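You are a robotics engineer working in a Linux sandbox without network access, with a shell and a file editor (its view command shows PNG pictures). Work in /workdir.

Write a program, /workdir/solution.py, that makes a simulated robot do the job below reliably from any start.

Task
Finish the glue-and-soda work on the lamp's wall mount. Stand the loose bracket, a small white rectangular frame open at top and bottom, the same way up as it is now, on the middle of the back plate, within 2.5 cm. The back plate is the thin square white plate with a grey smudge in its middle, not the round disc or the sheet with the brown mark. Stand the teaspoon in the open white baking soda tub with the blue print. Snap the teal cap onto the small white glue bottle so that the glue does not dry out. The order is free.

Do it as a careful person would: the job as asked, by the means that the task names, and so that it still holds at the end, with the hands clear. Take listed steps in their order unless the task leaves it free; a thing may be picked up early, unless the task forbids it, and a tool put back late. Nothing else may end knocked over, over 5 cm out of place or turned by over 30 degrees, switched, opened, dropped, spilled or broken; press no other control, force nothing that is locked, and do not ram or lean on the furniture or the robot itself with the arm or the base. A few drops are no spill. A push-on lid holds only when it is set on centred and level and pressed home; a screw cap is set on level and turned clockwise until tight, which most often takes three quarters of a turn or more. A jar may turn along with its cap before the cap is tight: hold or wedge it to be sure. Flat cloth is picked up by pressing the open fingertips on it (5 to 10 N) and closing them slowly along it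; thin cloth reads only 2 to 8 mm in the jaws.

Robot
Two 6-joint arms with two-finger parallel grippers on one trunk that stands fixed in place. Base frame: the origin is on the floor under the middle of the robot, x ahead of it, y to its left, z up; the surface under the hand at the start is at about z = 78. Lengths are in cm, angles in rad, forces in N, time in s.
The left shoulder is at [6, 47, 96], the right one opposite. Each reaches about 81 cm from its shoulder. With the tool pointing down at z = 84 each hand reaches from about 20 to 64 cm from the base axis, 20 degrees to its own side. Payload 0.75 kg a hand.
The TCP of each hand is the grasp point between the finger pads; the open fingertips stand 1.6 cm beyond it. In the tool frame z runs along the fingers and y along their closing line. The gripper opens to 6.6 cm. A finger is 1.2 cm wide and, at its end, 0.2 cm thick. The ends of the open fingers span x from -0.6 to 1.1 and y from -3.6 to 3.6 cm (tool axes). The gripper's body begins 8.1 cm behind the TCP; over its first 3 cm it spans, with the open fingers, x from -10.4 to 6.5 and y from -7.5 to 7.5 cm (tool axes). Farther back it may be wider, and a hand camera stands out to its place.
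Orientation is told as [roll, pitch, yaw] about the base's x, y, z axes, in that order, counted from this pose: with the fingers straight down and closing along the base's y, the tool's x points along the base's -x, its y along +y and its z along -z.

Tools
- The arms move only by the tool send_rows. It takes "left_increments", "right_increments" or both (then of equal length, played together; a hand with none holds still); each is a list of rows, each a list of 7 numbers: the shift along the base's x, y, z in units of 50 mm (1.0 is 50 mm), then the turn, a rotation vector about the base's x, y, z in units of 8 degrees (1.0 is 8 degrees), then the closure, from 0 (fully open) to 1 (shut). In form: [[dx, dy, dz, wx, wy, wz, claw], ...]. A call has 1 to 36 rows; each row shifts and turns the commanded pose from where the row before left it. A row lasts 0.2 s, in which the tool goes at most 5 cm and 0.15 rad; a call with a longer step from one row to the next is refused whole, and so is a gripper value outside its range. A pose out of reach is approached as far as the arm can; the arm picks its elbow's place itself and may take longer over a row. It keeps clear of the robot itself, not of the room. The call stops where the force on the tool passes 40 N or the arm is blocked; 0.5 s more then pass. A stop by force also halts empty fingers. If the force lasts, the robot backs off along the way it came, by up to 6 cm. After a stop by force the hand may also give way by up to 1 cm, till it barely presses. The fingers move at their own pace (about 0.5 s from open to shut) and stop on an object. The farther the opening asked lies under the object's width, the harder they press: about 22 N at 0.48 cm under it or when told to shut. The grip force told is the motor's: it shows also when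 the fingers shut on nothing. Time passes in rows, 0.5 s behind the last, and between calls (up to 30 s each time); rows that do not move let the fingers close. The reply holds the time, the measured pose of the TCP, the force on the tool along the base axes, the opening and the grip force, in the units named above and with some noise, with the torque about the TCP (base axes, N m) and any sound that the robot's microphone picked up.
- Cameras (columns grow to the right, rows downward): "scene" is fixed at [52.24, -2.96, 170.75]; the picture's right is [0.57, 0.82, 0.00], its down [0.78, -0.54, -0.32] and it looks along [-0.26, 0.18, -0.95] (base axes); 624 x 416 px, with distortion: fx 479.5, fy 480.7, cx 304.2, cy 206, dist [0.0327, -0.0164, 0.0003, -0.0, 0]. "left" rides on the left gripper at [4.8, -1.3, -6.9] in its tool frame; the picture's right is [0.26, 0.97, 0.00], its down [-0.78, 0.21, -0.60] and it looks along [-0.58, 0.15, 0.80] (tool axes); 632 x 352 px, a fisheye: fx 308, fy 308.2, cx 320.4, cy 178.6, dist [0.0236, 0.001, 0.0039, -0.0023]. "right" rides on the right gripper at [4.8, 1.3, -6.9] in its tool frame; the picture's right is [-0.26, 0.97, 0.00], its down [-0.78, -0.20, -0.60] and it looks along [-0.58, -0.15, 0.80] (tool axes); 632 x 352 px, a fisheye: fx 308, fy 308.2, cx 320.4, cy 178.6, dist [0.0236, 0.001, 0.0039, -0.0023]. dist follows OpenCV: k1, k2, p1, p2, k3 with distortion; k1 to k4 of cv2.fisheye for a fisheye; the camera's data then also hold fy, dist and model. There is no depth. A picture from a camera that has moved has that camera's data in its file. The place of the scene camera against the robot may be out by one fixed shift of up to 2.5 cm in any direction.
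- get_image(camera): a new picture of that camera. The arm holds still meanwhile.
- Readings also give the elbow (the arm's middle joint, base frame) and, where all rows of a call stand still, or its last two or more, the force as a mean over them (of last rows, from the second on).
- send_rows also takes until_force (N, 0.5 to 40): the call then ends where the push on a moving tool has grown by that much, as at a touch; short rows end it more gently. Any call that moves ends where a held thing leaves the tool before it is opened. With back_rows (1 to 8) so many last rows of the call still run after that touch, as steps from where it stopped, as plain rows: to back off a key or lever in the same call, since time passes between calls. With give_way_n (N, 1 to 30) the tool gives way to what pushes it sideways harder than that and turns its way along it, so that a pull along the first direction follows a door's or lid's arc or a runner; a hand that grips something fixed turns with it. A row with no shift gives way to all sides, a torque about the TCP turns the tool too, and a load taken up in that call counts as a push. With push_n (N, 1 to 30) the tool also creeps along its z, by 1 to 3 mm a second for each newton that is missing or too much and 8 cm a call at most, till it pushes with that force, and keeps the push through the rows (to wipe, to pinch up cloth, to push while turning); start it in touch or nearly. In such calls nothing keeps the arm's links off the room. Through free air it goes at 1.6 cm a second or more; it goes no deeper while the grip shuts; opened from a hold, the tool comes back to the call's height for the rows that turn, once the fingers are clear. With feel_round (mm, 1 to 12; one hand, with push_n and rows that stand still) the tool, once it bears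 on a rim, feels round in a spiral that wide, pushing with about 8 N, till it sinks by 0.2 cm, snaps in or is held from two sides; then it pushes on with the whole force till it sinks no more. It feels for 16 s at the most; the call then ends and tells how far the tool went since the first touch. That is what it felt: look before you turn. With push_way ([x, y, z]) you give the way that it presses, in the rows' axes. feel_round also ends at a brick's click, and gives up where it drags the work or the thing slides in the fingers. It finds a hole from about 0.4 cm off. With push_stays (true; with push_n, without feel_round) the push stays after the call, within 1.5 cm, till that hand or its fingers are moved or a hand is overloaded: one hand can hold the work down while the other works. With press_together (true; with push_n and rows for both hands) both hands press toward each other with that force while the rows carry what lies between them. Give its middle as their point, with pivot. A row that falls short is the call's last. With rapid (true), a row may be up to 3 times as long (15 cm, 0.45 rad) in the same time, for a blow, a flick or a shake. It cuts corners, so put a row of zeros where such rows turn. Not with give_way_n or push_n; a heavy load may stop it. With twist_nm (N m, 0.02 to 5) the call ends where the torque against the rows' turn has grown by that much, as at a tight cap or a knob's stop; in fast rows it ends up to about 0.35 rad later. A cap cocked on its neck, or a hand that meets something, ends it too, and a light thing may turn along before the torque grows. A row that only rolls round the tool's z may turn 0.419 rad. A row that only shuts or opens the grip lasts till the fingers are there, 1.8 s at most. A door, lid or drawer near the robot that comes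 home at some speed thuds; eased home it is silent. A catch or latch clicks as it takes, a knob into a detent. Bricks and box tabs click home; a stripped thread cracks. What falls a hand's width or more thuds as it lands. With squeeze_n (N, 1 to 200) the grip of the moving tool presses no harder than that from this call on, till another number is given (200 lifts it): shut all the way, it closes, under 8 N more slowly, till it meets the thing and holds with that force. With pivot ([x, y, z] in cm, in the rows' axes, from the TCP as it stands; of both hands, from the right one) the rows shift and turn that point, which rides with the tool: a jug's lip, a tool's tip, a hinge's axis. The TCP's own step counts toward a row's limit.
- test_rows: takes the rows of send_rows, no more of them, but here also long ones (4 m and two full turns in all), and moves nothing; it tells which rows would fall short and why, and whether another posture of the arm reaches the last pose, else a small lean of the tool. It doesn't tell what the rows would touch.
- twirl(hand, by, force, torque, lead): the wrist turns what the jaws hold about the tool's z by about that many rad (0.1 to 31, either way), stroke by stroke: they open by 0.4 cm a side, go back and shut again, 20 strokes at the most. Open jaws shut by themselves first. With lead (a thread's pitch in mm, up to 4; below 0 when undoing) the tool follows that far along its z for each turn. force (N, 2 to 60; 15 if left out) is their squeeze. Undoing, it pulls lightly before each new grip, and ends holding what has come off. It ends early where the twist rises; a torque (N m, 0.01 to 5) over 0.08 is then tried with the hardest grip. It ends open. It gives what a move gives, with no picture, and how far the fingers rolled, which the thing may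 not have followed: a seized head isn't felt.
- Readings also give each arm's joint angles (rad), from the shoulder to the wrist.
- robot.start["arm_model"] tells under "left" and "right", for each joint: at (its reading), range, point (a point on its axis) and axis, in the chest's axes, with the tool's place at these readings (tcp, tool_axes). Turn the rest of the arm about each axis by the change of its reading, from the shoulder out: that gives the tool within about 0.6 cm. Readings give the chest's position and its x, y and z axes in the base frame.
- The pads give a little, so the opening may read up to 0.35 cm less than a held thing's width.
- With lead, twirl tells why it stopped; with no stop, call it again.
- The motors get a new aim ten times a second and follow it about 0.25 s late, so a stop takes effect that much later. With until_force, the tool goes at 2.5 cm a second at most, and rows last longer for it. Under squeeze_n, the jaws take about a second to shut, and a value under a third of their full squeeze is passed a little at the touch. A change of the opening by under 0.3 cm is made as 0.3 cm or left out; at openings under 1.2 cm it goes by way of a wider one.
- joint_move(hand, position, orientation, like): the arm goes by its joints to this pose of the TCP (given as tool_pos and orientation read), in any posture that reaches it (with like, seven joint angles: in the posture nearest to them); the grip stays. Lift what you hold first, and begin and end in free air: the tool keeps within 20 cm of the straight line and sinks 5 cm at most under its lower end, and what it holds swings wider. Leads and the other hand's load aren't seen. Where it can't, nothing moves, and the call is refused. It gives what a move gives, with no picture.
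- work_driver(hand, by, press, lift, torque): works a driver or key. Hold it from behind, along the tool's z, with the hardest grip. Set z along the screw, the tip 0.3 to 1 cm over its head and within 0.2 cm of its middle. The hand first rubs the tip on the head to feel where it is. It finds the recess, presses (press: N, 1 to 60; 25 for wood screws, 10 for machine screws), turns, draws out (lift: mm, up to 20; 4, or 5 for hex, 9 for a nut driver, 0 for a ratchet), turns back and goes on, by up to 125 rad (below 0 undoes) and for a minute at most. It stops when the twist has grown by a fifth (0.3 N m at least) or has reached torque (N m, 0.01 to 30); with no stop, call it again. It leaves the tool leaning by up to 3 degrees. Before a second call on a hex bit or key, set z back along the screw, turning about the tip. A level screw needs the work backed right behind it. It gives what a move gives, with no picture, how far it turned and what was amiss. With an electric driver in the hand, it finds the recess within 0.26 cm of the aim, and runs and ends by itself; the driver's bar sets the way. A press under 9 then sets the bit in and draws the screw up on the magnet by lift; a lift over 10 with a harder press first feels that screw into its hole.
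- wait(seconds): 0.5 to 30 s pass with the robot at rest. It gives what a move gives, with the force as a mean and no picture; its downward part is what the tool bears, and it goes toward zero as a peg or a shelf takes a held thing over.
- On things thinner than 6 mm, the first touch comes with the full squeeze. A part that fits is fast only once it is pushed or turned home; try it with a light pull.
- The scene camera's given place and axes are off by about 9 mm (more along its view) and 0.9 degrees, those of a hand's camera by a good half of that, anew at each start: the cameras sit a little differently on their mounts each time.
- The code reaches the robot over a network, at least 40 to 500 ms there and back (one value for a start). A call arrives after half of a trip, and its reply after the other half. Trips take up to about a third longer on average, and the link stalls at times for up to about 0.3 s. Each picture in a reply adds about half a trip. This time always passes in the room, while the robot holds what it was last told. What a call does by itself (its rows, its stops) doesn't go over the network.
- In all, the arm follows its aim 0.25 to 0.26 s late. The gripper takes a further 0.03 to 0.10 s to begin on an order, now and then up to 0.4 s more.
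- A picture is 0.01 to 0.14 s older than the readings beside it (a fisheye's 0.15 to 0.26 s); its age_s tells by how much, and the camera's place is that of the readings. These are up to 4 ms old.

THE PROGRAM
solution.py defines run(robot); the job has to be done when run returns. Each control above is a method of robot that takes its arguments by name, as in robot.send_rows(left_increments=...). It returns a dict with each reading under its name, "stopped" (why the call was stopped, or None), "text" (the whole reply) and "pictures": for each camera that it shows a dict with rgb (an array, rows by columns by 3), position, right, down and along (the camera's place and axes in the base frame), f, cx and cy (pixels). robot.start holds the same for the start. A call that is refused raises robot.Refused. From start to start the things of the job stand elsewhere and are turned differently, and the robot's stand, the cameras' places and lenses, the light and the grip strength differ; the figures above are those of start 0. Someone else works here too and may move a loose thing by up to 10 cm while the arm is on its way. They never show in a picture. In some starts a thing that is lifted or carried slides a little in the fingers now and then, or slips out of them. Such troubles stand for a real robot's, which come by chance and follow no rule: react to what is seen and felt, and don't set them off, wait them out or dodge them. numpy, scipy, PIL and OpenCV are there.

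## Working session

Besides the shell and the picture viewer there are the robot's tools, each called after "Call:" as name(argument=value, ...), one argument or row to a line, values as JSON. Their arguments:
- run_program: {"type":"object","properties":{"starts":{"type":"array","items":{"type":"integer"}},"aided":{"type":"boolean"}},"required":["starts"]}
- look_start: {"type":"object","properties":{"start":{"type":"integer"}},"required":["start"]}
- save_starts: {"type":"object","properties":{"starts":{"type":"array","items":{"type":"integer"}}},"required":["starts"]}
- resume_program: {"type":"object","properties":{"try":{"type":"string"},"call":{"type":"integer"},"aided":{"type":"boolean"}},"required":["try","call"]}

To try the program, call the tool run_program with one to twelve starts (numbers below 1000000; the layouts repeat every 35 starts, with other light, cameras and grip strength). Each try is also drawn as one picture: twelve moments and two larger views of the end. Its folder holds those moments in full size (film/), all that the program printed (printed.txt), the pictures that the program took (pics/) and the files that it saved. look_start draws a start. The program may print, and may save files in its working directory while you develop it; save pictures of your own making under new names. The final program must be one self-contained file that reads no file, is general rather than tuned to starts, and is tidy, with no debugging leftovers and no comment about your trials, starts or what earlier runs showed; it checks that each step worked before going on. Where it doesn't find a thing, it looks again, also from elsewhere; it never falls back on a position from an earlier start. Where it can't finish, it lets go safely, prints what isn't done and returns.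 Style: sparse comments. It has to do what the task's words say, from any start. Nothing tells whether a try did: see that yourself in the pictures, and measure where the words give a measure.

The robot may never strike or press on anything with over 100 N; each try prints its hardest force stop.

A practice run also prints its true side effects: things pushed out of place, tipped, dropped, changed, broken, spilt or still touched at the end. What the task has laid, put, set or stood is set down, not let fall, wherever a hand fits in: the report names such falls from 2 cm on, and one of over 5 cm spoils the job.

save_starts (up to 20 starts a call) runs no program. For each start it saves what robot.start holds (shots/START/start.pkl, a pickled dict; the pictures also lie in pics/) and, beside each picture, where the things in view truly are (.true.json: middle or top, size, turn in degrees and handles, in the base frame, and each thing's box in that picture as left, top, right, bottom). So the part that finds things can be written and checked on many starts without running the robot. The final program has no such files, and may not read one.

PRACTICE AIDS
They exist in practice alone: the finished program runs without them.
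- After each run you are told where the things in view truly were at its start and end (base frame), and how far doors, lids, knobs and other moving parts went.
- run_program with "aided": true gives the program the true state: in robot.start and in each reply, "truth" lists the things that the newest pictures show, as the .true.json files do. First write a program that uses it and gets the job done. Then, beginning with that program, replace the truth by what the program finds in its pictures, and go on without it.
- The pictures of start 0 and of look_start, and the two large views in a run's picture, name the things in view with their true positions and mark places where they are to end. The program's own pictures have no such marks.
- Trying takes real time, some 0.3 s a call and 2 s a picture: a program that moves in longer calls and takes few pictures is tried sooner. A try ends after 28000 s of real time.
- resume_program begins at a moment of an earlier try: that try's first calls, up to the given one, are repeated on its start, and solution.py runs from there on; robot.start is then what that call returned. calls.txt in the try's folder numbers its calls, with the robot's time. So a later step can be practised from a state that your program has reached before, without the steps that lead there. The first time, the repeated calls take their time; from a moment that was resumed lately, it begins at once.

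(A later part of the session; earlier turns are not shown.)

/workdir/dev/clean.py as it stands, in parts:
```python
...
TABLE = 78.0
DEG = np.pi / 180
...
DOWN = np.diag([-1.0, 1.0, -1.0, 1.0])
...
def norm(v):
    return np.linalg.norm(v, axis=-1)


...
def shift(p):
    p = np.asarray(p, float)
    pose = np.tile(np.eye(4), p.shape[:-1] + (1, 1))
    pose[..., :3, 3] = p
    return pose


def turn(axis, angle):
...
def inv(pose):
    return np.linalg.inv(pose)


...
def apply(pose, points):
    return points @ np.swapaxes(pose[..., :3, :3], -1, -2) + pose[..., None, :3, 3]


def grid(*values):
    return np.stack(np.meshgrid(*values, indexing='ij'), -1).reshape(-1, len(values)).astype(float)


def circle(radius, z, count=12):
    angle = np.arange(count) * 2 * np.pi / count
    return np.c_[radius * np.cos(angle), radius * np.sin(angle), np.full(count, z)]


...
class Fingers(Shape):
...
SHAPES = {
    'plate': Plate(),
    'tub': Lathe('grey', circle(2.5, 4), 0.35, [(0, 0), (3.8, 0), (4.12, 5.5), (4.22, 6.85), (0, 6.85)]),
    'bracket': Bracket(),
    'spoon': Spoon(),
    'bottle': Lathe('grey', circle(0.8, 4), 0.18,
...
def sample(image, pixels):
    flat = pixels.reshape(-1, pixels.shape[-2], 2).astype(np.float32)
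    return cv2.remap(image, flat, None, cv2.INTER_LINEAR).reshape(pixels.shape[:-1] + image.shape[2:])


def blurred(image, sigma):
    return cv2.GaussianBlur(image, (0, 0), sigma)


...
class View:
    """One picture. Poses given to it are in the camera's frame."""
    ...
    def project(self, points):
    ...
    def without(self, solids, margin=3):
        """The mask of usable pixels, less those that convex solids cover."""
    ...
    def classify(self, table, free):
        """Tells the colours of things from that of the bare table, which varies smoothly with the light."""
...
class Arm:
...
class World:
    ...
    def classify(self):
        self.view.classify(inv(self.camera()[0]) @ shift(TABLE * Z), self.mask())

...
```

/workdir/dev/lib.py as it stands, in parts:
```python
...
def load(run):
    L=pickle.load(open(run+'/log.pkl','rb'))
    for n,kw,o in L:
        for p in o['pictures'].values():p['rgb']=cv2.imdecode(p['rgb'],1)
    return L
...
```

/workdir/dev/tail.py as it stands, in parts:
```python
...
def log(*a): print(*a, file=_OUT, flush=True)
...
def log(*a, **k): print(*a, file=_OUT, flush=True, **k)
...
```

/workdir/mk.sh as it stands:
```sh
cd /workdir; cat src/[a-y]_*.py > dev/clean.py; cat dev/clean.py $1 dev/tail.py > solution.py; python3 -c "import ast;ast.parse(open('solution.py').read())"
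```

```bash
cd /workdir; python3 - <<'E'
import pickle,json,glob,numpy as np
L=pickle.load(open('runs/029_start195/log.pkl','rb'))
for i,(n,kw,o) in enumerate(L):
    for t in o.get('truth') or []:
        if 'lamp body' in t['name']: print(i,n,t['centre'],t['tilt'],t['yaw'],t['size'], np.round(o['left_tool_pos'],1) if 'left_tool_pos' in o else '')
print()
for s in range(35):
    T={}
    for f in glob.glob(f'shots/{s}/pics/*.true.json'):
        for t in json.load(open(f))['things']:
            T.setdefault(t['name'],t)
            if 'scene' in f: T[t['name']]['sc']=t['box']
    lb=T.get('pipe lamp body')
    tall=[(k,v['centre'][:2],v['foot_top_z'][1],'S' if 'sc' in v else '-') for k,v in T.items() if v['foot_top_z'][1]>81 and k not in('bracket box','soda tub','instant glue bottle') and v['centre'][0]<70 and abs(v['centre'][1])<50]
    print(s,tall, 'br',T.get('bracket box',{}).get('centre'))
E
```

```text
0 start [60.8, 21.0, 83.6] 0 -114.0 [12.9, 8.9, 11.2] [ 26.4  12.  109. ]
8 send_rows [60.8, 21.0, 83.6] 0 -114.0 [12.9, 8.9, 11.2] [37.7 35.8 97.3]
9 get_image [60.8, 21.0, 83.6] 0 -114.0 [12.9, 8.9, 11.2] 
10 send_rows [60.8, 21.0, 83.6] 0 -114.0 [12.9, 8.9, 11.2] [ 37.6  16.4 100.3]
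11 get_image [60.8, 21.0, 83.6] 0 -114.0 [12.9, 8.9, 11.2] 
12 send_rows [60.8, 21.0, 83.6] 0 -114.0 [12.9, 8.9, 11.2] [32.3 26.4 99.4]
13 get_image [60.8, 21.0, 83.6] 0 -114.0 [12.9, 8.9, 11.2] 
14 send_rows [60.8, 21.0, 83.6] 0 -114.0 [12.9, 8.9, 11.2] [ 36.8  18.1 100. ]
15 get_image [60.8, 21.0, 83.6] 0 -114.0 [12.9, 8.9, 11.2] 
16 send_rows [60.8, 21.0, 83.6] 0 -114.0 [12.9, 8.9, 11.2] [ 36.9  18.1 100.1]
17 send_rows [60.8, 21.0, 83.6] 0 -114.0 [12.9, 8.9, 11.2] [43.9 18.1 90.2]
18 get_image [60.8, 21.0, 83.6] 0 -114.0 [12.9, 8.9, 11.2] 
19 send_rows [60.8, 21.0, 83.6] 0 -114.0 [12.9, 8.9, 11.2] [43.7 18.2 86.5]
20 get_image [60.8, 21.0, 83.6] 0 -114.0 [12.9, 8.9, 11.2] 
21 send_rows [60.8, 21.0, 83.6] 0 -114.0 [12.9, 8.9, 11.2] [43.4 18.2 90.7]
24 send_rows [60.8, 21.0, 83.6] 0 -114.0 [12.9, 8.9, 11.2] [34.  32.3 97.8]
25 send_rows [60.8, 21.0, 83.6] 0 -114.0 [12.9, 8.9, 11.2] [34.  32.3 97.7]
26 get_image [60.8, 21.0, 83.6] 0 -114.0 [12.9, 8.9, 11.2] 
27 send_rows [60.8, 21.0, 83.6] 0 -114.0 [12.9, 8.9, 11.2] [40.1 15.6 98.9]
28 get_image [60.8, 21.0, 83.6] 0 -114.0 [12.9, 8.9, 11.2] 
29 send_rows [60.8, 21.0, 83.6] 0 -114.0 [12.9, 8.9, 11.2] [40.2 15.5 99. ]
30 send_rows [60.8, 21.0, 83.6] 0 -114.0 [12.9, 8.9, 11.2] [44.8  9.3 89.6]
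31 get_image [60.8, 21.0, 83.6] 0 -114.0 [12.9, 8.9, 11.2] 
32 send_rows [60.8, 21.0, 83.6] 0 -114.0 [12.9, 8.9, 11.2] [45.6  8.9 86.5]
33 get_image [60.8, 21.0, 83.6] 0 -114.0 [12.9, 8.9, 11.2] 
34 send_rows [60.8, 21.0, 83.6] 0 -114.0 [12.9, 8.9, 11.2] [46.4  9.  84.2]
35 get_image [60.8, 21.0, 83.6] 0 -114.0 [12.9, 8.9, 11.2] 
36 send_rows [60.8, 21.0, 83.6] 0 -114.0 [12.9, 8.9, 11.2] [46.8  9.  82.7]
37 get_image [60.8, 21.0, 83.6] 0 -114.0 [12.9, 8.9, 11.2] 
38 send_rows [60.8, 21.0, 83.6] 0 -114.0 [12.9, 8.9, 11.2] [47.2  9.  81.8]
39 send_rows [60.8, 21.0, 83.6] 0 -114.0 [12.9, 8.9, 11.2] [47.5  9.1 81.4]
40 send_rows [60.8, 21.0, 83.6] 0 -114.0 [12.9, 8.9, 11.2] [47.6  9.  81.4]
41 send_rows [60.8, 21.0, 83.6] 0 -114.0 [12.9, 8.9, 11.2] [47.4  9.1 83.8]
42 get_image [60.8, 21.0, 83.6] 0 -114.0 [12.9, 8.9, 11.2] 
43 send_rows [60.8, 21.0, 83.6] 0 -114.0 [12.9, 8.9, 11.2] [48.5 14.1 85.8]
44 send_rows [60.8, 21.0, 83.6] 0 -114.0 [12.9, 8.9, 11.2] [48.4 14.8 82.1]
45 send_rows [60.8, 21.0, 83.6] 0 -114.0 [12.9, 8.9, 11.2] [48.4 14.8 82.1]
46 send_rows [60.8, 21.0, 83.6] 0 -114.0 [12.9, 8.9, 11.2] [45.3 12.7 90.1]
47 send_rows [60.8, 21.0, 83.6] 0 -114.0 [12.9, 8.9, 11.2] [45.3 12.5 92.6]
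50 send_rows [60.8, 21.0, 83.6] 0 -114.0 [12.9, 8.9, 11.2] [38.4 13.2 95.7]
51 get_image [60.8, 21.0, 83.6] 0 -114.0 [12.9, 8.9, 11.2] 
52 send_rows [60.8, 21.0, 83.6] 0 -114.0 [12.9, 8.9, 11.2] [32.6 24.8 99.3]
53 get_image [60.8, 21.0, 83.6] 0 -114.0 [12.9, 8.9, 11.2] 
54 send_rows [60.8, 21.0, 83.6] 0 -114.0 [12.9, 8.9, 11.2] [41.4 16.  98.4]
55 get_image [60.8, 21.0, 83.6] 0 -114.0 [12.9, 8.9, 11.2] 
56 send_rows [60.8, 21.0, 83.6] 0 -114.0 [12.9, 8.9, 11.2] [41.4 15.9 98.4]
57 send_rows [60.8, 21.0, 83.6] 0 -114.0 [12.9, 8.9, 11.2] [50.7 15.9 90.2]
58 get_image [60.8, 21.0, 83.6] 0 -114.0 [12.9, 8.9, 11.2] 
59 send_rows [60.9, 21.0, 83.6] 0 -114.0 [12.9, 8.9, 11.2] [51.4 15.6 86.4]
60 get_image [60.9, 21.0, 83.6] 0 -114.0 [12.9, 8.9, 11.2] 
61 send_rows [60.5, 21.9, 83.5] 22 -105.0 [12.9, 8.9, 11.2] [51.4 15.8 84.6]
62 get_image [60.4, 21.9, 83.5] 23 -105.0 [12.9, 8.9, 11.2] 
63 send_rows [59.7, 22.5, 83.3] 46 -96.0 [12.9, 8.9, 11.2] [51.2 15.8 82.8]
64 get_image [59.7, 22.5, 83.3] 46 -96.0 [12.9, 8.9, 11.2] 
65 send_rows [59.6, 23.0, 83.1] 54 -92.0 [12.9, 8.9, 11.2] [51.3 15.8 81.6]
66 send_rows [59.6, 23.1, 83.1] 56 -91.0 [12.9, 8.9, 11.2] [51.6 15.7 81.6]
67 send_rows [57.6, 23.0, 82.3] 98 -80.0 [12.9, 8.9, 11.2] [51.7 15.7 81.6]
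68 send_rows [57.6, 23.0, 82.3] 98 -80.0 [12.9, 8.9, 11.2] [51.4 15.8 84. ]
69 get_image [57.6, 23.0, 82.3] 98 -80.0 [12.9, 8.9, 11.2] 
70 send_rows [57.6, 23.0, 82.3] 98 -80.0 [12.9, 8.9, 11.2] [38.8 27.3 87.1]
71 send_rows [57.6, 23.0, 82.3] 98 -80.0 [12.9, 8.9, 11.2] [38.5 28.1 85.8]
72 get_image [57.6, 23.0, 82.3] 98 -80.0 [12.9, 8.9, 11.2] 
73 send_rows [57.6, 23.0, 82.3] 98 -80.0 [12.9, 8.9, 11.2] [38.6 28.  83.6]
74 get_image [57.6, 23.0, 82.3] 98 -80.0 [12.9, 8.9, 11.2] 
75 send_rows [57.6, 23.0, 82.3] 98 -80.0 [12.9, 8.9, 11.2] [38.4 28.  82.7]
76 get_image [57.6, 23.0, 82.3] 98 -80.0 [12.9, 8.9, 11.2] 
77 send_rows [57.6, 23.0, 82.3] 98 -80.0 [12.9, 8.9, 11.2] [38.4 27.9 82.1]
78 get_image [57.6, 23.0, 82.3] 98 -80.0 [12.9, 8.9, 11.2] 
79 send_rows [57.6, 23.0, 82.3] 98 -80.0 [12.9, 8.9, 11.2] [38.4 28.1 81.7]
80 send_rows [57.6, 23.0, 82.3] 98 -80.0 [12.9, 8.9, 11.2] [38.5 28.2 81.5]
81 send_rows [57.6, 23.0, 82.3] 98 -80.0 [12.9, 8.9, 11.2] [38.2 28.  88.5]
82 send_rows [57.6, 23.0, 82.3] 98 -80.0 [12.9, 8.9, 11.2] [31.8 27.8 98.6]
83 send_rows [57.6, 23.0, 82.3] 98 -80.0 [12.9, 8.9, 11.2] [31.7 27.7 98.7]
84 get_image [57.6, 23.0, 82.3] 98 -80.0 [12.9, 8.9, 11.2] 
85 send_rows [57.6, 23.0, 82.3] 98 -80.0 [12.9, 8.9, 11.2] [35.3 33.2 98.8]
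86 get_image [57.6, 23.0, 82.3] 98 -80.0 [12.9, 8.9, 11.2] 
87 send_rows [57.6, 23.0, 82.3] 98 -80.0 [12.9, 8.9, 11.2] [ 31.7  50.8 105.4]
88 get_image [57.6, 23.0, 82.3] 98 -80.0 [12.9, 8.9, 11.2] 

0 [('pipe lamp body', [60.8, 26.0], 89.2, 'S'), ('small powder cup', [62.3, 12.8], 81.3, 'S')] br [33.5, 30.5, 80.0]
1 [('pipe lamp body', [60.8, 16.0], 89.2, 'S'), ('small powder cup', [62.3, 2.8], 81.3, 'S')] br [27.4, 14.0, 80.0]
2 [('pipe lamp body', [60.8, 26.0], 89.2, 'S'), ('small powder cup', [62.3, 12.8], 81.3, 'S')] br [38.3, 34.7, 80.0]
3 [('pipe lamp body', [60.8, 21.0], 89.2, 'S'), ('small powder cup', [62.3, 7.8], 81.3, 'S')] br [33.3, 10.7, 80.0]
4 [('pipe lamp body', [60.8, 21.0], 89.2, 'S'), ('small powder cup', [62.3, 7.8], 81.3, 'S')] br [31.3, 10.2, 80.0]
5 [('pipe lamp body', [60.8, 11.0], 89.2, 'S'), ('small powder cup', [62.3, -2.2], 81.3, 'S'), ('marked pipe', [57.0, 38.0], 89.2, 'S'), ('pipe cradle', [57.0, 38.0], 81.6, 'S')] br [31.5, 18.8, 80.0]
6 [('pipe lamp body', [60.8, 26.0], 89.2, 'S'), ('small powder cup', [62.3, 12.8], 81.3, 'S')] br [26.6, 20.6, 80.0]
7 [] br [45.2, 15.6, 80.0]
8 [('pipe lamp body', [60.8, 21.0], 89.2, 'S'), ('small powder cup', [62.3, 7.8], 81.3, 'S')] br [27.4, 10.4, 80.0]
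9 [('pipe lamp body', [60.8, 21.0], 89.2, 'S'), ('small powder cup', [62.3, 7.8], 81.3, 'S')] br [32.8, 13.5, 80.0]
10 [('pipe lamp body', [60.8, 26.0], 89.2, 'S'), ('small powder cup', [62.3, 12.8], 81.3, 'S')] br [42.5, 11.7, 80.0]
11 [('pipe lamp body', [60.8, 21.0], 89.2, 'S'), ('small powder cup', [62.3, 7.8], 81.3, 'S')] br [39.2, 4.6, 80.0]Traceback (most recent call last):
  File "<stdin>", line 12, in <module>
KeyError: 'box'
```

```bash
cd /workdir; sed -n 70,140p dev/tail.py; cat dev/replay.py; cat /tmp/ed.py; ls runs | tr '\n' ' '
```

```text
_ms = World.mind_shift
def _slide(w, t):
    c = w.belief.cov.trace(); _ms(w, t)
    if w.belief.cov.trace() > c + 1e-6: log('      SLIDE' if t.holder else '      NUDGE', t.name)
World.mind_shift = _slide
_wrap(World, 'look', _look)
def _play(a, ok, steps, *r, **k):
    x = {k: v for k, v in a.reply.items() if not k.startswith(('left', 'right', 'chest', 'text', 'truth', 'pict', 'stopped', 'time', 'stops so')) or 'reach' in k}
    log(f'#{_R.n} {a.side[0]} n={len(np.reshape(steps, (-1, 6)))}', a.pose[:3, 3], 'w', a.width, 'F', a.force, a.reply['stopped'] or '', x or '', end=' ')
    log() if not getattr(a, 'goal', 0) else None
def log(*a, **k): print(*a, file=_OUT, flush=True, **k)
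_wrap(Arm, 'play', _play)
_f = Arm.follow
def _follow(a, route, *r, **k):
    a.goal = 1
    try: out = _f(a, route, *r, **k)
    finally: a.goal = 0
    g = a.links(route[-1])[2] @ motion(a.belief[a.side, 'drift'])
    log('err', a.pose[:3, 3] - g[:3, 3], round(norm(twist_of(inv(g) @ a.pose)[3:]) / DEG, 1)); return out
Arm.follow = _follow
_wrap(World, 'hunt', lambda w, ok, t, *a: log('HUNT', t.name, not t.lost and t.pose[:3, 3], (_R.truth.get(_NAMES[t.name]) or {}).get('centre')))
_wrap(Job, 'plan', lambda j, o: log('PLAN', j.thing.name, o[0].side, 'hold', j.holds.index(o[1]), o[0].solve(j.thing.pose @ o[2]), 'tool z', (j.thing.pose @ o[2])[:3, 2], 'x', (j.thing.pose @ o[2])[:3, 0]))
_wrap(Job, 'approach', lambda j, o, h: log('AIM', j.thing.name, j.arm.solve(j.above(0)), 'tool z', j.above(0)[:3, 2], 'x', j.above(0)[:3, 0]))
_wrap(World, 'observe', lambda w, o, a, t, *r: log('OBSERVE', t.name, a.side, o, a.pose[:3, 3], round(norm(a.pose[:3, 3] - t.middle)), a.pose[:3, 2]))
_wrap(Job, 'relay', lambda j, i, stops, c: i[0] is not None and log('RELAY', j.thing.name, stops[i[0]][:3, 3], round(bearing(stops[i[0]][:, 0]) / DEG), round(i[1], 1)))
_cp = CapJob.press
def _press(j, seat):
    log('PRESS'); n = _R.n; out = _cp(j, seat); log('PRESSED', j.snapped, 'steps', _R.n - n - 1, 'F', np.round([o[j.arm.side + '_ft_force'][2] for _, _, o in _LOG[n + 1:]]).astype(int), 'off', difference(j.arm.pose, seat)[:3])
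    return out
CapJob.press = _press
_si = Setback.__init__
Setback.__init__ = lambda s, m: (log(f'\nSETBACK #{_R.n}', m), _si(s, m))[1]
_perf = perform
def perform(job, step):
    def traced():
        try: return step()
        except Setback: raise
        except Exception: log(_tb.format_exc()); raise
    return _perf(job, traced)
_run = run
def run(robot):
    global _R
    _R = _Rec(robot); t0 = _time.process_time()
    try: _run(_R)
    except Exception: log(_tb.format_exc()); print(_tb.format_exc()[-600:])
    log('cpu', round(_time.process_time() - t0), 'calls', _R.n)
    _pk.dump(_CAMS, open('cams.pkl', 'wb')); _pk.dump(_LOG, open('log.pkl', 'wb')); _pk.dump([(n, [(a, b, c, f and (f.pose, f.merit, f.seen)) for a, b, c, f in L]) for n, L in _FITS], open('fits.pkl', 'wb'))
import pickle, cv2, numpy as np, sys, importlib.util
class Stop(BaseException): pass
class Fake:
    class Refused(Exception): pass
    def __init__(s, run, upto):
        s.L = pickle.load(open(run + '/log.pkl', 'rb')); s.n = 0; s.upto = upto; s.start = s.get(0)
    def get(s, n):
        o = dict(s.L[n][2]); o['pictures'] = {c: {**p, 'rgb': cv2.imdecode(p['rgb'], 1)} for c, p in o['pictures'].items()}; return o
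    def __getattr__(s, name):
        def call(**kw):
            s.n += 1
            if s.n > s.upto: raise Stop
            assert s.L[s.n][0] == name, (s.n, name)
            return s.get(s.n)
        return call
def state(run, upto, out):
    sys.path.insert(0, '/workdir/dev'); import clean as C
    R = Fake(run, upto); keep = []
    init = C.Job.__init__
    C.Job.__init__ = lambda j, w: (keep.append(j), init(j, w))[1]
    try: C.run(R)
    except Stop: pass
    w = keep[0].world; w.robot = None
    for a in w.arms: a.robot = None
    pickle.dump(keep, open(out, 'wb'))
if __name__ == '__main__': state(sys.argv[1], int(sys.argv[2]), sys.argv[3])
def rep(p, a, b, n=1):
    p='/workdir/'+p; s=open(p).read()
    assert s.count(a)>=1, (p, a)
    assert n!=1 or s.count(a)==1, ('many', p, a)
    open(p,'w').write(s.replace(a,b))
003_start0 004_start0 004_start12 004_start26 004_start3 005_start0 006_start105 006_start106 006_start107 006_start108 006_start109 006_start110 006_start111 006_start112 006_start113 006_start114 006_start115 006_start116 007_start0 008_start0 008_start1 008_start2 008_start3 008_start4 008_start5 009_start10 009_start11 009_start2 009_start4 009_start6 009_start7 009_start8 009_start9 010_start11 010_start12 010_start13 010_start4 010_start7 010_start8 011_start14 011_start15 011_start16 011_start17 011_start18 011_start19 011_start20 011_start21 011_start22 011_start23 012_start15 013_start15 014_start14 014_start15 014_start19 014_start20 014_start24 014_start27 014_start28 014_start34 015_start15 015_start24 015_start27 015_start8 016_start19 016_start25 016_start26 016_start27 016_start29 016_start30 016_start31 016_start32 016_start33 017_start14 017_start20 017_start22 017_start32 017_start34 017_start7 018_start25 018_start29 018_start31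 018_start7 019_start25 019_start29 019_start31 019_start7 020_start18 020_start25 020_start31 020_start33 020_start34 020_start9 021_start140 021_start142 021_start143 021_start145 021_start147 021_start148 021_start150 021_start152 021_start153 021_start155 021_start156 021_start157 022_start176 022_start179 022_start181 022_start184 022_start186 022_start189 022_start193 022_start194 022_start195 022_start196 022_start197 022_start198 023_start140 023_start184 024_start199 024_start200 024_start201 024_start202 024_start203 024_start204 024_start205 024_start206 024_start207 024_start208 024_start209 025_start203 026_start179 026_start200 026_start203 026_start206 027_start179 027_start200 027_start203 027_start206 028_start210 028_start214 028_start221 028_start228 028_start235 028_start238 028_start242 029_start140 029_start184 029_start195 
```

```bash
cd /workdir; sh mk.sh; cat > dev/carve.py <<'E'
import sys,pickle,glob,cv2,numpy as np
sys.path.insert(0,'dev'); import clean as C
from clean import *
np.set_printoptions(precision=1,suppress=True)
P=grid(np.arange(24, 78, 1.5), np.arange(-45, 60, 1.5), TABLE + np.arange(1, 12, 2.5))
def odd_of(L,cams,n,things):
    cam,_,m=cams[n]; name=L[n][1]['camera']; p=dict(L[n][2]['pictures'][name]); p['rgb']=cv2.imdecode(p['rgb'],1)
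    v=View(p); free=np.unpackbits(m)[:v.free.size].reshape(v.free.shape).astype(np.float32)
    v.classify(inv(cam)@shift(TABLE*Z),free)
    sol=[apply(inv(cam)@T,SHAPES[k].hull) for k,T in things.items()]
    notthing=v.without([s for s in sol if s[:,2].min()>0],8)
    return v,cam,free,notthing,p['rgb']
if __name__=='__main__':
  for run in sorted(sum([glob.glob(f'runs/{a}*') for a in sys.argv[1:]],[])):
    L=pickle.load(open(run+'/log.pkl','rb')); cams=pickle.load(open(run+'/cams.pkl','rb'))
    ns=[n for n in cams if cams[n]]
    lamp=next((t for _,_,o in L for t in o.get('truth') or [] if 'lamp body' in t['name']),None)
    if not lamp: print(run,'no lamp'); continue
    v,cam,free,nt,_=odd_of(L,cams,ns[0],cams[ns[1]][1])
    odd=blurred(free*nt*(1-v.colours['bare']),2); eye=inv(cam)
    keep=(sample(odd,v.project(apply(eye,P)))>.6)&(sample(blurred(odd,6),v.project(apply(eye,P*[1,1,0]+TABLE*Z)))>.15)
    box=shift(lamp['centre'])@turn(2,lamp['yaw']*DEG); half=np.array(lamp['size'])/2
    inside=(np.abs(apply(inv(box),P))<half-1).all(1)
    seen=sample(free,v.project(apply(eye,P)))>.5
    best=99
    for _,_,o in L:
        for s in('left','right'):
            if s+'_tool_pos' in o:
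                T=shift(o[s+'_tool_pos']); T[:3,:3]=Rotation.from_euler('xyz',o[s+'_orientation']).as_matrix(); T=T@DOWN
                B=np.vstack([Arm.BODY,np.c_[np.vstack(Fingers(6).solids),np.zeros(len(np.vstack(Fingers(6).solids)))]])
                q=apply(inv(box)@T,B[:,:3]); best=min(best,(norm(np.maximum(np.abs(q)-half,0))-B[:,3]).min())
    print(run[5:],lamp['centre'][:2],'in view %.2f covered %.2f'%(seen[inside].mean(),keep[inside].mean()),'clear %.1f'%best)
E
python3 dev/carve.py 021 022 024 028 029
```

```text
021_start140 [60.8, 26.0] in view 1.00 covered 0.95 clear -0.5
021_start142 [60.8, 26.0] in view 1.00 covered 1.00 clear 3.1
021_start143 [60.8, 21.0] in view 1.00 covered 0.95 clear -0.3
021_start145 [60.8, 11.0] in view 1.00 covered 0.99 clear 3.8
021_start147 [65.8, 26.0] in view 0.42 covered 0.41 clear 2.3
021_start148 [60.8, 21.0] in view 1.00 covered 1.00 clear 7.7
021_start150 [60.8, 26.0] in view 1.00 covered 0.91 clear 2.5
021_start152 [60.8, 21.0] in view 0.00 covered 0.00 clear 4.6
021_start153 [60.8, 26.0] in view 1.00 covered 0.98 clear 9.4
021_start155 [60.8, 21.0] in view 0.00 covered 0.00 clear 10.3
021_start156 [60.8, 21.0] in view 1.00 covered 0.76 clear 2.4
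021_start157 [60.8, 16.0] in view 1.00 covered 0.92 clear 6.1
022_start176 [60.8, 16.0] in view 1.00 covered 0.85 clear -0.6
022_start179 [60.8, 21.0] in view 1.00 covered 1.00 clear 1.1
022_start181 [60.8, 26.0] in view 0.12 covered 0.12 clear 1.8
022_start184 [60.8, 21.0] in view 1.00 covered 0.91 clear 2.0
022_start186 [60.8, 21.0] in view 1.00 covered 0.96 clear 2.7
022_start189 [60.8, 26.0] in view 0.43 covered 0.27 clear 2.4
022_start193 [60.8, 21.0] in view 1.00 covered 0.86 clear 3.5
022_start194 [60.8, 16.0] in view 1.00 covered 1.00 clear 1.7
022_start195 [60.8, 21.0] in view 0.00 covered 0.00 clear 0.8
022_start196 [65.8, 16.0] in view 0.86 covered 0.86 clear 1.1
022_start197 [60.8, 21.0] in view 1.00 covered 0.86 clear 4.4
022_start198 [60.8, 21.0] in view 1.00 covered 0.98 clear 1.3
024_start199 [60.8, 16.0] in view 0.73 covered 0.73 clear 1.1
024_start200 [60.8, 16.0] in view 0.27 covered 0.23 clear 3.9
024_start201 [60.8, 21.0] in view 1.00 covered 0.98 clear 0.4
024_start202 [65.8, 26.0] in view 1.00 covered 1.00 clear 2.9
024_start203 [60.8, 21.0] in view 0.00 covered 0.00 clear 0.6
024_start204 [60.8, 21.0] in view 1.00 covered 0.93 clear 0.9
024_start205 [60.8, 21.0] in view 0.58 covered 0.55 clear 0.5
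024_start206 [65.8, 16.0] in view 1.00 covered 0.93 clear 3.9
024_start207 [65.8, 21.0] in view 1.00 covered 0.89 clear 3.3
024_start208 [60.8, 16.0] in view 1.00 covered 0.96 clear 7.0
024_start209 [60.8, 26.0] in view 1.00 covered 0.96 clear 3.7
028_start210 [60.8, 26.0] in view 1.00 covered 0.95 clear 2.2
028_start214 [60.8, 21.0] in view 0.05 covered 0.05 clear 4.6
028_start221 [60.8, 21.0] in view 1.00 covered 0.91 clear 6.3
028_start228 [60.8, 21.0] in view 1.00 covered 0.96 clear 2.5
028_start235 [60.8, 16.0] in view 1.00 covered 1.00 clear 0.0
028_start238 [60.8, 21.0] in view 1.00 covered 0.98 clear 2.7
028_start242 [65.8, 21.0] in view 1.00 covered 0.99 clear 0.7
029_start140 [60.8, 26.0] in view 1.00 covered 0.95 clear 2.4
029_start184 [60.8, 21.0] in view 1.00 covered 0.91 clear 2.9
029_start195 [60.8, 21.0] in view 0.00 covered 0.00 clear 0.0
```

```bash
cd /workdir; cat > dev/carve2.py <<'E'
import sys; sys.path.insert(0,'dev')
from carve import *
for run in sys.argv[1:]:
    run='runs/'+run
    L=pickle.load(open(run+'/log.pkl','rb'))
    lamp=next((t for _,_,o in L for t in o.get('truth') or [] if 'lamp body' in t['name']),None)
    box=shift(lamp['centre'])@turn(2,lamp['yaw']*DEG); half=np.array(lamp['size'])/2
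    res=[]
    for n,(_,_,o) in enumerate(L):
        for s in('left','right'):
            if s+'_tool_pos' in o:
                T=shift(o[s+'_tool_pos']); T[:3,:3]=Rotation.from_euler('xyz',o[s+'_orientation']).as_matrix(); T=T@DOWN
                B=np.vstack([Arm.BODY,np.c_[np.vstack(Fingers(6).solids),np.zeros(len(np.vstack(Fingers(6).solids)))]])
                q=apply(inv(box)@T,B[:,:3]); d=norm(np.maximum(np.abs(q)-half,0))-B[:,3]; res.append((d.min(),n,s,B[d.argmin()],T[:3,3],T[:3,2],apply(T,B[:,:3])[d.argmin()]))
    r=min(res,key=lambda r:r[0]); print(run[5:],'%.1f'%r[0],*r[1:])
E
python3 dev/carve2.py 021_start140 021_start143 022_start176 022_start195 024_start201 024_start203 024_start204 024_start205 028_start235 028_start242 029_start195; python3 - <<'E'
import pickle,cv2,numpy as np
L=pickle.load(open('/workdir/runs/029_start195/log.pkl','rb'))
ims=[cv2.imdecode(L[n][2]['pictures']['left']['rgb'],1)[...,::-1] for n in (9,11,51,55)]
cv2.imwrite('/tmp/v.png',np.vstack([np.hstack(ims[:2]),np.hstack(ims[2:])]))
E
```

```text
021_start140 -0.5 41 left [-8.9 -6.  -9.6  1.5] [45.6 28.8 81. ] [-0.  0. -1.] [54.1 21.6 90.2]
021_start143 -0.3 40 left [-8.9  6.  -9.6  1.5] [46.  26.6 81. ] [-0.   0.1 -1. ] [55.8 21.7 90.3]
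022_start176 -0.6 40 left [ -7.4  -4.5 -13.    3. ] [42.1 17.9 80.7] [-0.4 -0.2 -0.9] [55.4 20.7 88.3]
022_start195 0.8 27 left [-8.9 -3.6 -9.6  1.5] [43.9 18.1 81.2] [ 0.  -0.1 -1. ] [52.9 16.4 91.2]
024_start201 0.4 40 left [-8.9 -6.  -9.6  1.5] [45.6 25.  81.5] [-0. -0. -1.] [54.6 19.2 91. ]
024_start203 0.6 37 left [-6.6 -6.  -9.6  1.5] [46.6  7.  81.5] [ 0.  -0.3 -1. ] [52.2 16.  89.2]
024_start204 0.9 40 left [-8.9  1.2 -9.6  1.5] [43.6 15.7 81.1] [ 0.  0. -1.] [52.4 17.3 90.8]
024_start205 0.5 40 left [-8.9 -6.  -9.6  1.5] [46.2 23.8 81.2] [ 0. -0. -1.] [56.8 25.6 90.9]
028_start235 0.0 78 left [-2.7  6.2 -6.   0. ] [52.6 23.9 81.4] [-0.  -0.3 -1. ] [59.1 23.  87.7]
028_start242 0.7 94 left [-8.9 -6.  -9.6  1.5] [48.7 27.9 81. ] [-0.2  0.1 -1. ] [57.7 19.2 88.2]
029_start195 0.0 59 left [1.  3.3 0.8 0. ] [51.4 15.6 86.4] [ 0.  -0.1 -1. ] [54.4 17.3 85.5]
```

View /tmp/v.png

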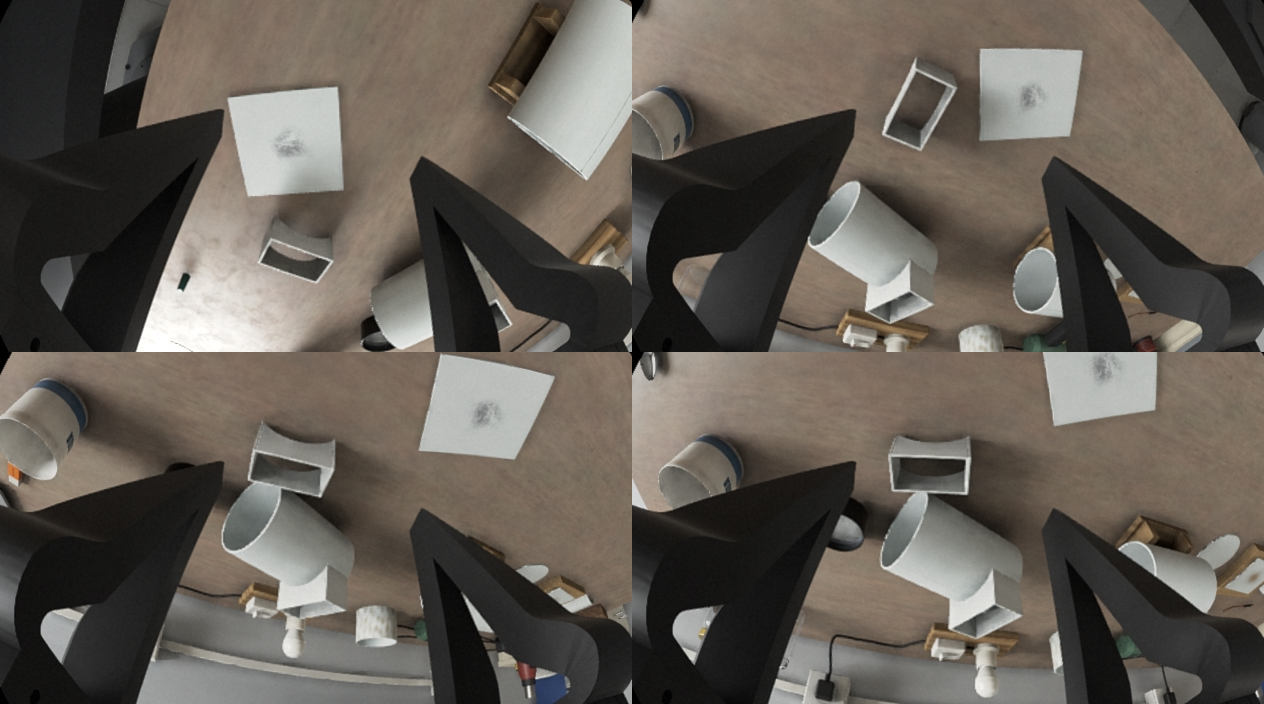

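```bash
cd /workdir; cat > dev/carve3.py <<'E'
import sys; sys.path.insert(0,'dev')
from carve import *
tiles=[]
for run in sys.argv[1:]:
    run='runs/'+run
    L=pickle.load(open(run+'/log.pkl','rb')); cams=pickle.load(open(run+'/cams.pkl','rb'))
    ns=[n for n in cams if cams[n]]
    lamp=next((t for _,_,o in L for t in o.get('truth') or [] if 'lamp body' in t['name']),None)
    box=shift(lamp['centre'])@turn(2,lamp['yaw']*DEG); half=np.array(lamp['size'])/2
    q=apply(inv(box),P); inside=(np.abs(q[:,0])<half[0]-.7)&(np.hypot(q[:,1],P[:,2]-82.45)<3.8)
    alive=np.ones(len(P),bool); row=[]; cov=[]
    use=[ns[0]]+[n for n in ns if L[n][1]['camera']!='scene' and cams[n][0][2,3]>100]
    for i,n in enumerate(use):
        v,cam,free,nt,rgb=odd_of(L,cams,n,cams[ns[1] if i==0 else n][1]); eye=inv(cam)
        clear=blurred(free*np.maximum(v.colours['bare'],1-nt),2)
        Q=apply(eye,P); ok=Q[:,2]>0
        a=(sample(clear,v.project(Q))<.4)&(sample(blurred(clear,6),v.project(apply(eye,P*[1,1,0]+TABLE*Z)))<.85)
        alive&=a|~ok; cov.append(round(alive[inside].mean(),2))
        if i in(0,1,2,3,len(use)-1):
            H=(alive*(P[:,2]-TABLE+1)).reshape(36,70,5).max(2)
            im=cv2.resize(np.dstack([H*20]*3).astype(np.uint8)[::-1,::-1],None,fx=3.6,fy=3.6,interpolation=0)
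            px=lambda p:(int((59.25-p[1])/1.5*3.6),int((77.25-p[0])/1.5*3.6))
            cv2.polylines(im,[np.array([px(p) for p in apply(box,grid([-1,1],[-1,1],[0])[[0,1,3,2]]*half)])],True,(0,0,255))
            for k,T in cams[ns[1] if i==0 else n][1].items(): cv2.circle(im,px(T[:3,3]),3,(0,255,0),-1)
            row.append(cv2.copyMakeBorder(im,1,1,1,1,0,value=(255,0,0)))
    print(run[5:],*cov); tiles.append(np.hstack(row))
cv2.imwrite('/tmp/v.png',np.vstack(tiles))
E
python3 dev/carve3.py 029_start195 021_start152 022_start181 024_start203 024_start200 021_start140 028_start235 022_start176
```

```text
029_start195 1.0 0.99 0.99 0.99 0.99 0.82 0.82 0.82 0.82 0.82 0.77 0.76
021_start152 1.0 0.99 0.99 0.43 0.43 0.43 0.43 0.1 0.07 0.07 0.07 0.07 0.07 0.07 0.06 0.06 0.06 0.06 0.06 0.06 0.06 0.06
022_start181 1.0 0.16 0.16 0.16 0.12 0.12 0.12 0.12 0.11 0.11 0.07 0.06 0.06 0.06 0.06 0.01 0.01 0.01 0.01 0.01
024_start203 1.0 0.36 0.07 0.07 0.07 0.07 0.0 0.0 0.0 0.0 0.0 0.0 0.0 0.0 0.0 0.0 0.0 0.0 0.0 0.0 0.0 0.0 0.0
024_start200 0.98 0.98 0.39 0.17 0.17 0.17 0.17 0.16 0.16 0.16 0.16 0.16 0.16 0.16 0.16 0.16 0.16 0.16 0.16 0.16 0.16 0.16 0.16 0.13 0.13 0.13 0.13
021_start140 0.98 0.91 0.51 0.28 0.0 0.0 0.0 0.0 0.0 0.0 0.0 0.0 0.0 0.0 0.0 0.0 0.0 0.0 0.0 0.0 0.0 0.0 0.0 0.0 0.0 0.0 0.0 0.0 0.0 0.0
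028_start235 1.0 0.94 0.74 0.08 0.08 0.02 0.02 0.01 0.01 0.01 0.01 0.01 0.01 0.01 0.01 0.01 0.01 0.01 0.01 0.01 0.01 0.01 0.01 0.01 0.01 0.01 0.01 0.01 0.01 0.01 0.01 0.01 0.01 0.01 0.01 0.01 0.01 0.01 0.01 0.01 0.01 0.01 0.01
022_start176 0.84 0.08 0.08 0.0 0.0 0.0 0.0 0.0 0.0 0.0 0.0 0.0 0.0 0.0 0.0 0.0 0.0 0.0 0.0 0.0 0.0 0.0 0.0
```

View /tmp/v.png

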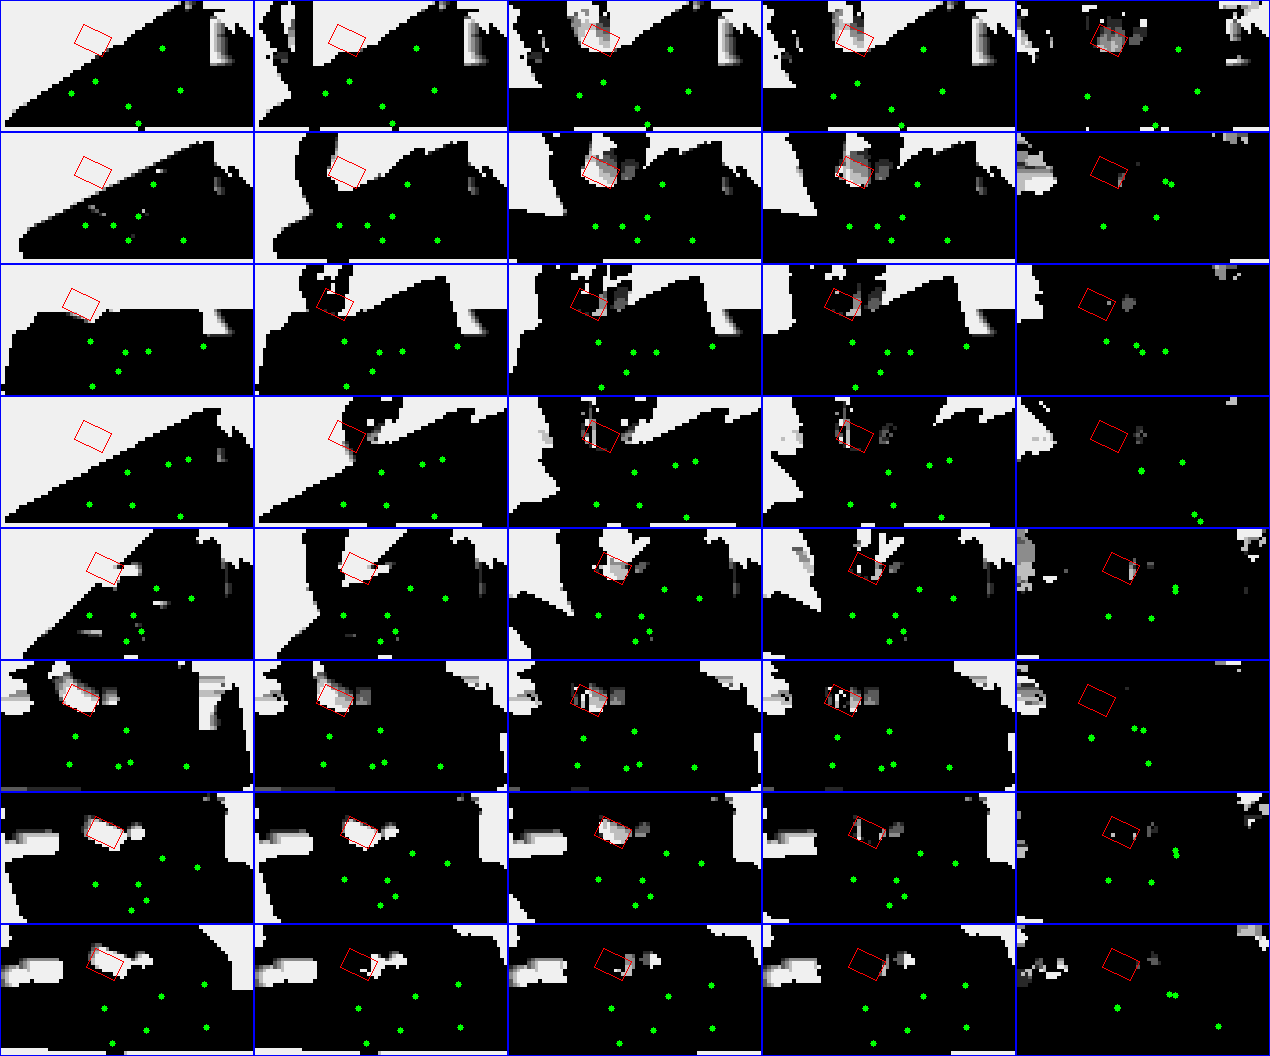

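```bash
cd /workdir; cat > dev/carve3.py <<'E'
import sys; sys.path.insert(0,'dev')
from carve import *
tiles=[]
for run in sys.argv[1:]:
    run='runs/'+run
    L=pickle.load(open(run+'/log.pkl','rb')); cams=pickle.load(open(run+'/cams.pkl','rb'))
    ns=[n for n in cams if cams[n]]
    lamp=next((t for _,_,o in L for t in o.get('truth') or [] if 'lamp body' in t['name']),None)
    box=shift(lamp['centre'])@turn(2,lamp['yaw']*DEG); half=np.array(lamp['size'])/2
    q=apply(inv(box),P); inside=(np.abs(q[:,0])<half[0]-.7)&(np.hypot(q[:,1],P[:,2]-82.45)<3.8)
    votes=np.zeros(len(P)); row=[]; cov=[]; pics=[]
    use=[ns[0]]+[n for n in ns if L[n][1]['camera']!='scene' and cams[n][0][2,3]>100]
    for i,n in enumerate(use):
        v,cam,free,nt,rgb=odd_of(L,cams,n,cams[ns[1] if i==0 else n][1]); eye=inv(cam)
        Q=apply(eye,P); px=v.project(Q)
        if i==0:
            odd=blurred(free*nt*(1-v.colours['bare']),2)
            a=(sample(odd,px)>.6)&(sample(blurred(odd,6),v.project(apply(eye,P*[1,1,0]+TABLE*Z)))>.15)
            known=sample(free,px)>.5
        else:
            near=norm(Q)<45
            votes+=near*sample(blurred(free*nt*(3*v.colours['bare']-1),2),px)
        alive=np.where(known,a,votes<.5); cov.append(round(alive[inside].mean(),2))
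        if i in(0,1,2,3,len(use)-1):
            H=(alive*(P[:,2]-TABLE+1)).reshape(36,70,5).max(2)
            im=cv2.resize(np.dstack([H*20]*3).astype(np.uint8)[::-1,::-1],None,fx=3.6,fy=3.6,interpolation=0)
            px=lambda p:(int((59.25-p[1])/1.5*3.6),int((77.25-p[0])/1.5*3.6))
            cv2.polylines(im,[np.array([px(p) for p in apply(box,grid([-1,1],[-1,1],[0])[[0,1,3,2]]*half)])],True,(0,0,255))
            for k,T in cams[ns[1] if i==0 else n][1].items(): cv2.circle(im,px(T[:3,3]),3,(0,255,0),-1)
            row.append(cv2.copyMakeBorder(im,1,1,1,1,0,value=(255,0,0)))
    print(run[5:],*cov[:6],cov[-1]); tiles.append(np.hstack(row))
cv2.imwrite('/tmp/v.png',np.vstack(tiles))
E
python3 dev/carve3.py 029_start195 021_start152 022_start181 024_start203 024_start200 021_start155 028_start214 022_start189
```

```text
029_start195 1.0 1.0 1.0 1.0 1.0 1.0 1.0
021_start152 1.0 1.0 1.0 0.96 0.98 1.0 0.5
022_start181 1.0 0.28 0.28 0.32 0.32 0.99 0.83
024_start203 1.0 0.36 0.32 0.32 0.34 0.41 0.02
024_start200 0.96 0.96 0.96 0.27 0.27 0.29 0.4
021_start155 1.0 0.1 0.13 0.12 0.17 0.17 0.8
028_start214 0.98 0.52 0.52 0.74 0.74 0.86 0.77
022_start189 0.85 0.47 0.48 0.48 0.48 0.48 0.45
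```

View /tmp/v.png

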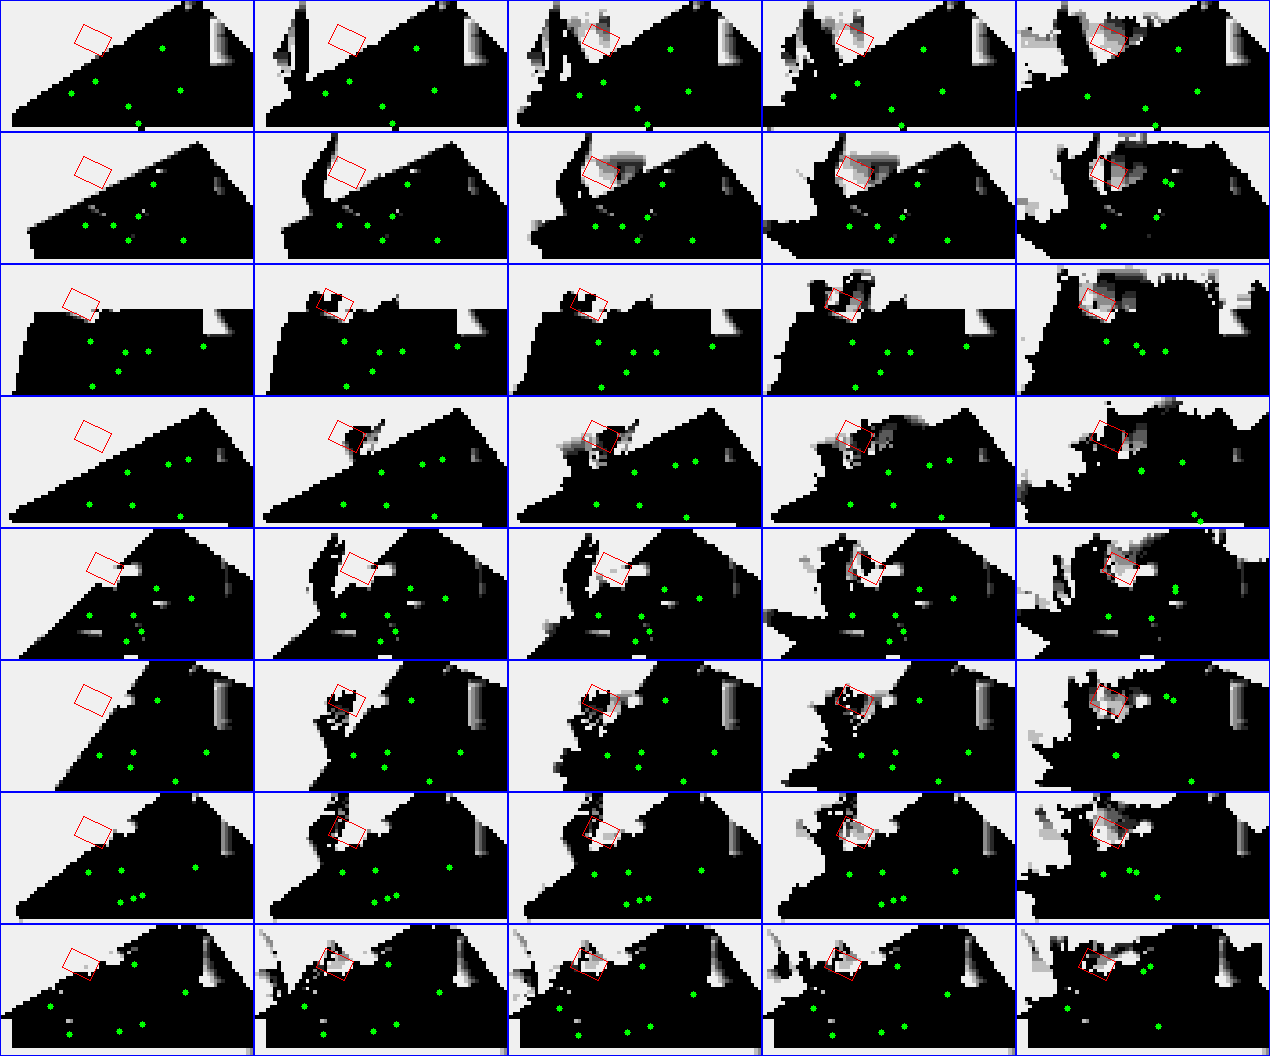

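```bash
cd /workdir; cat > dev/carve4.py <<'E'
import sys; sys.path.insert(0,'dev')
from carve import *
rows=[]
for run,i in (('024_start203',1),('021_start155',1),('022_start181',1),('024_start200',3),('028_start214',1),('022_start189',1)):
    run='runs/'+run
    L=pickle.load(open(run+'/log.pkl','rb')); cams=pickle.load(open(run+'/cams.pkl','rb'))
    ns=[n for n in cams if cams[n]]
    use=[ns[0]]+[n for n in ns if L[n][1]['camera']!='scene' and cams[n][0][2,3]>100]
    n=use[i]; v,cam,free,nt,rgb=odd_of(L,cams,n,cams[n][1])
    b=np.dstack([v.colours['bare']*free*255]*3).astype(np.uint8)
    rows.append(cv2.resize(np.hstack([rgb[...,::-1],b]),None,fx=.5,fy=.5,interpolation=3))
cv2.imwrite('/tmp/v.png',np.vstack([np.hstack(rows[i:i+2]) for i in (0,2,4)]))
E
python3 dev/carve4.py
```

```text
(no output)
```

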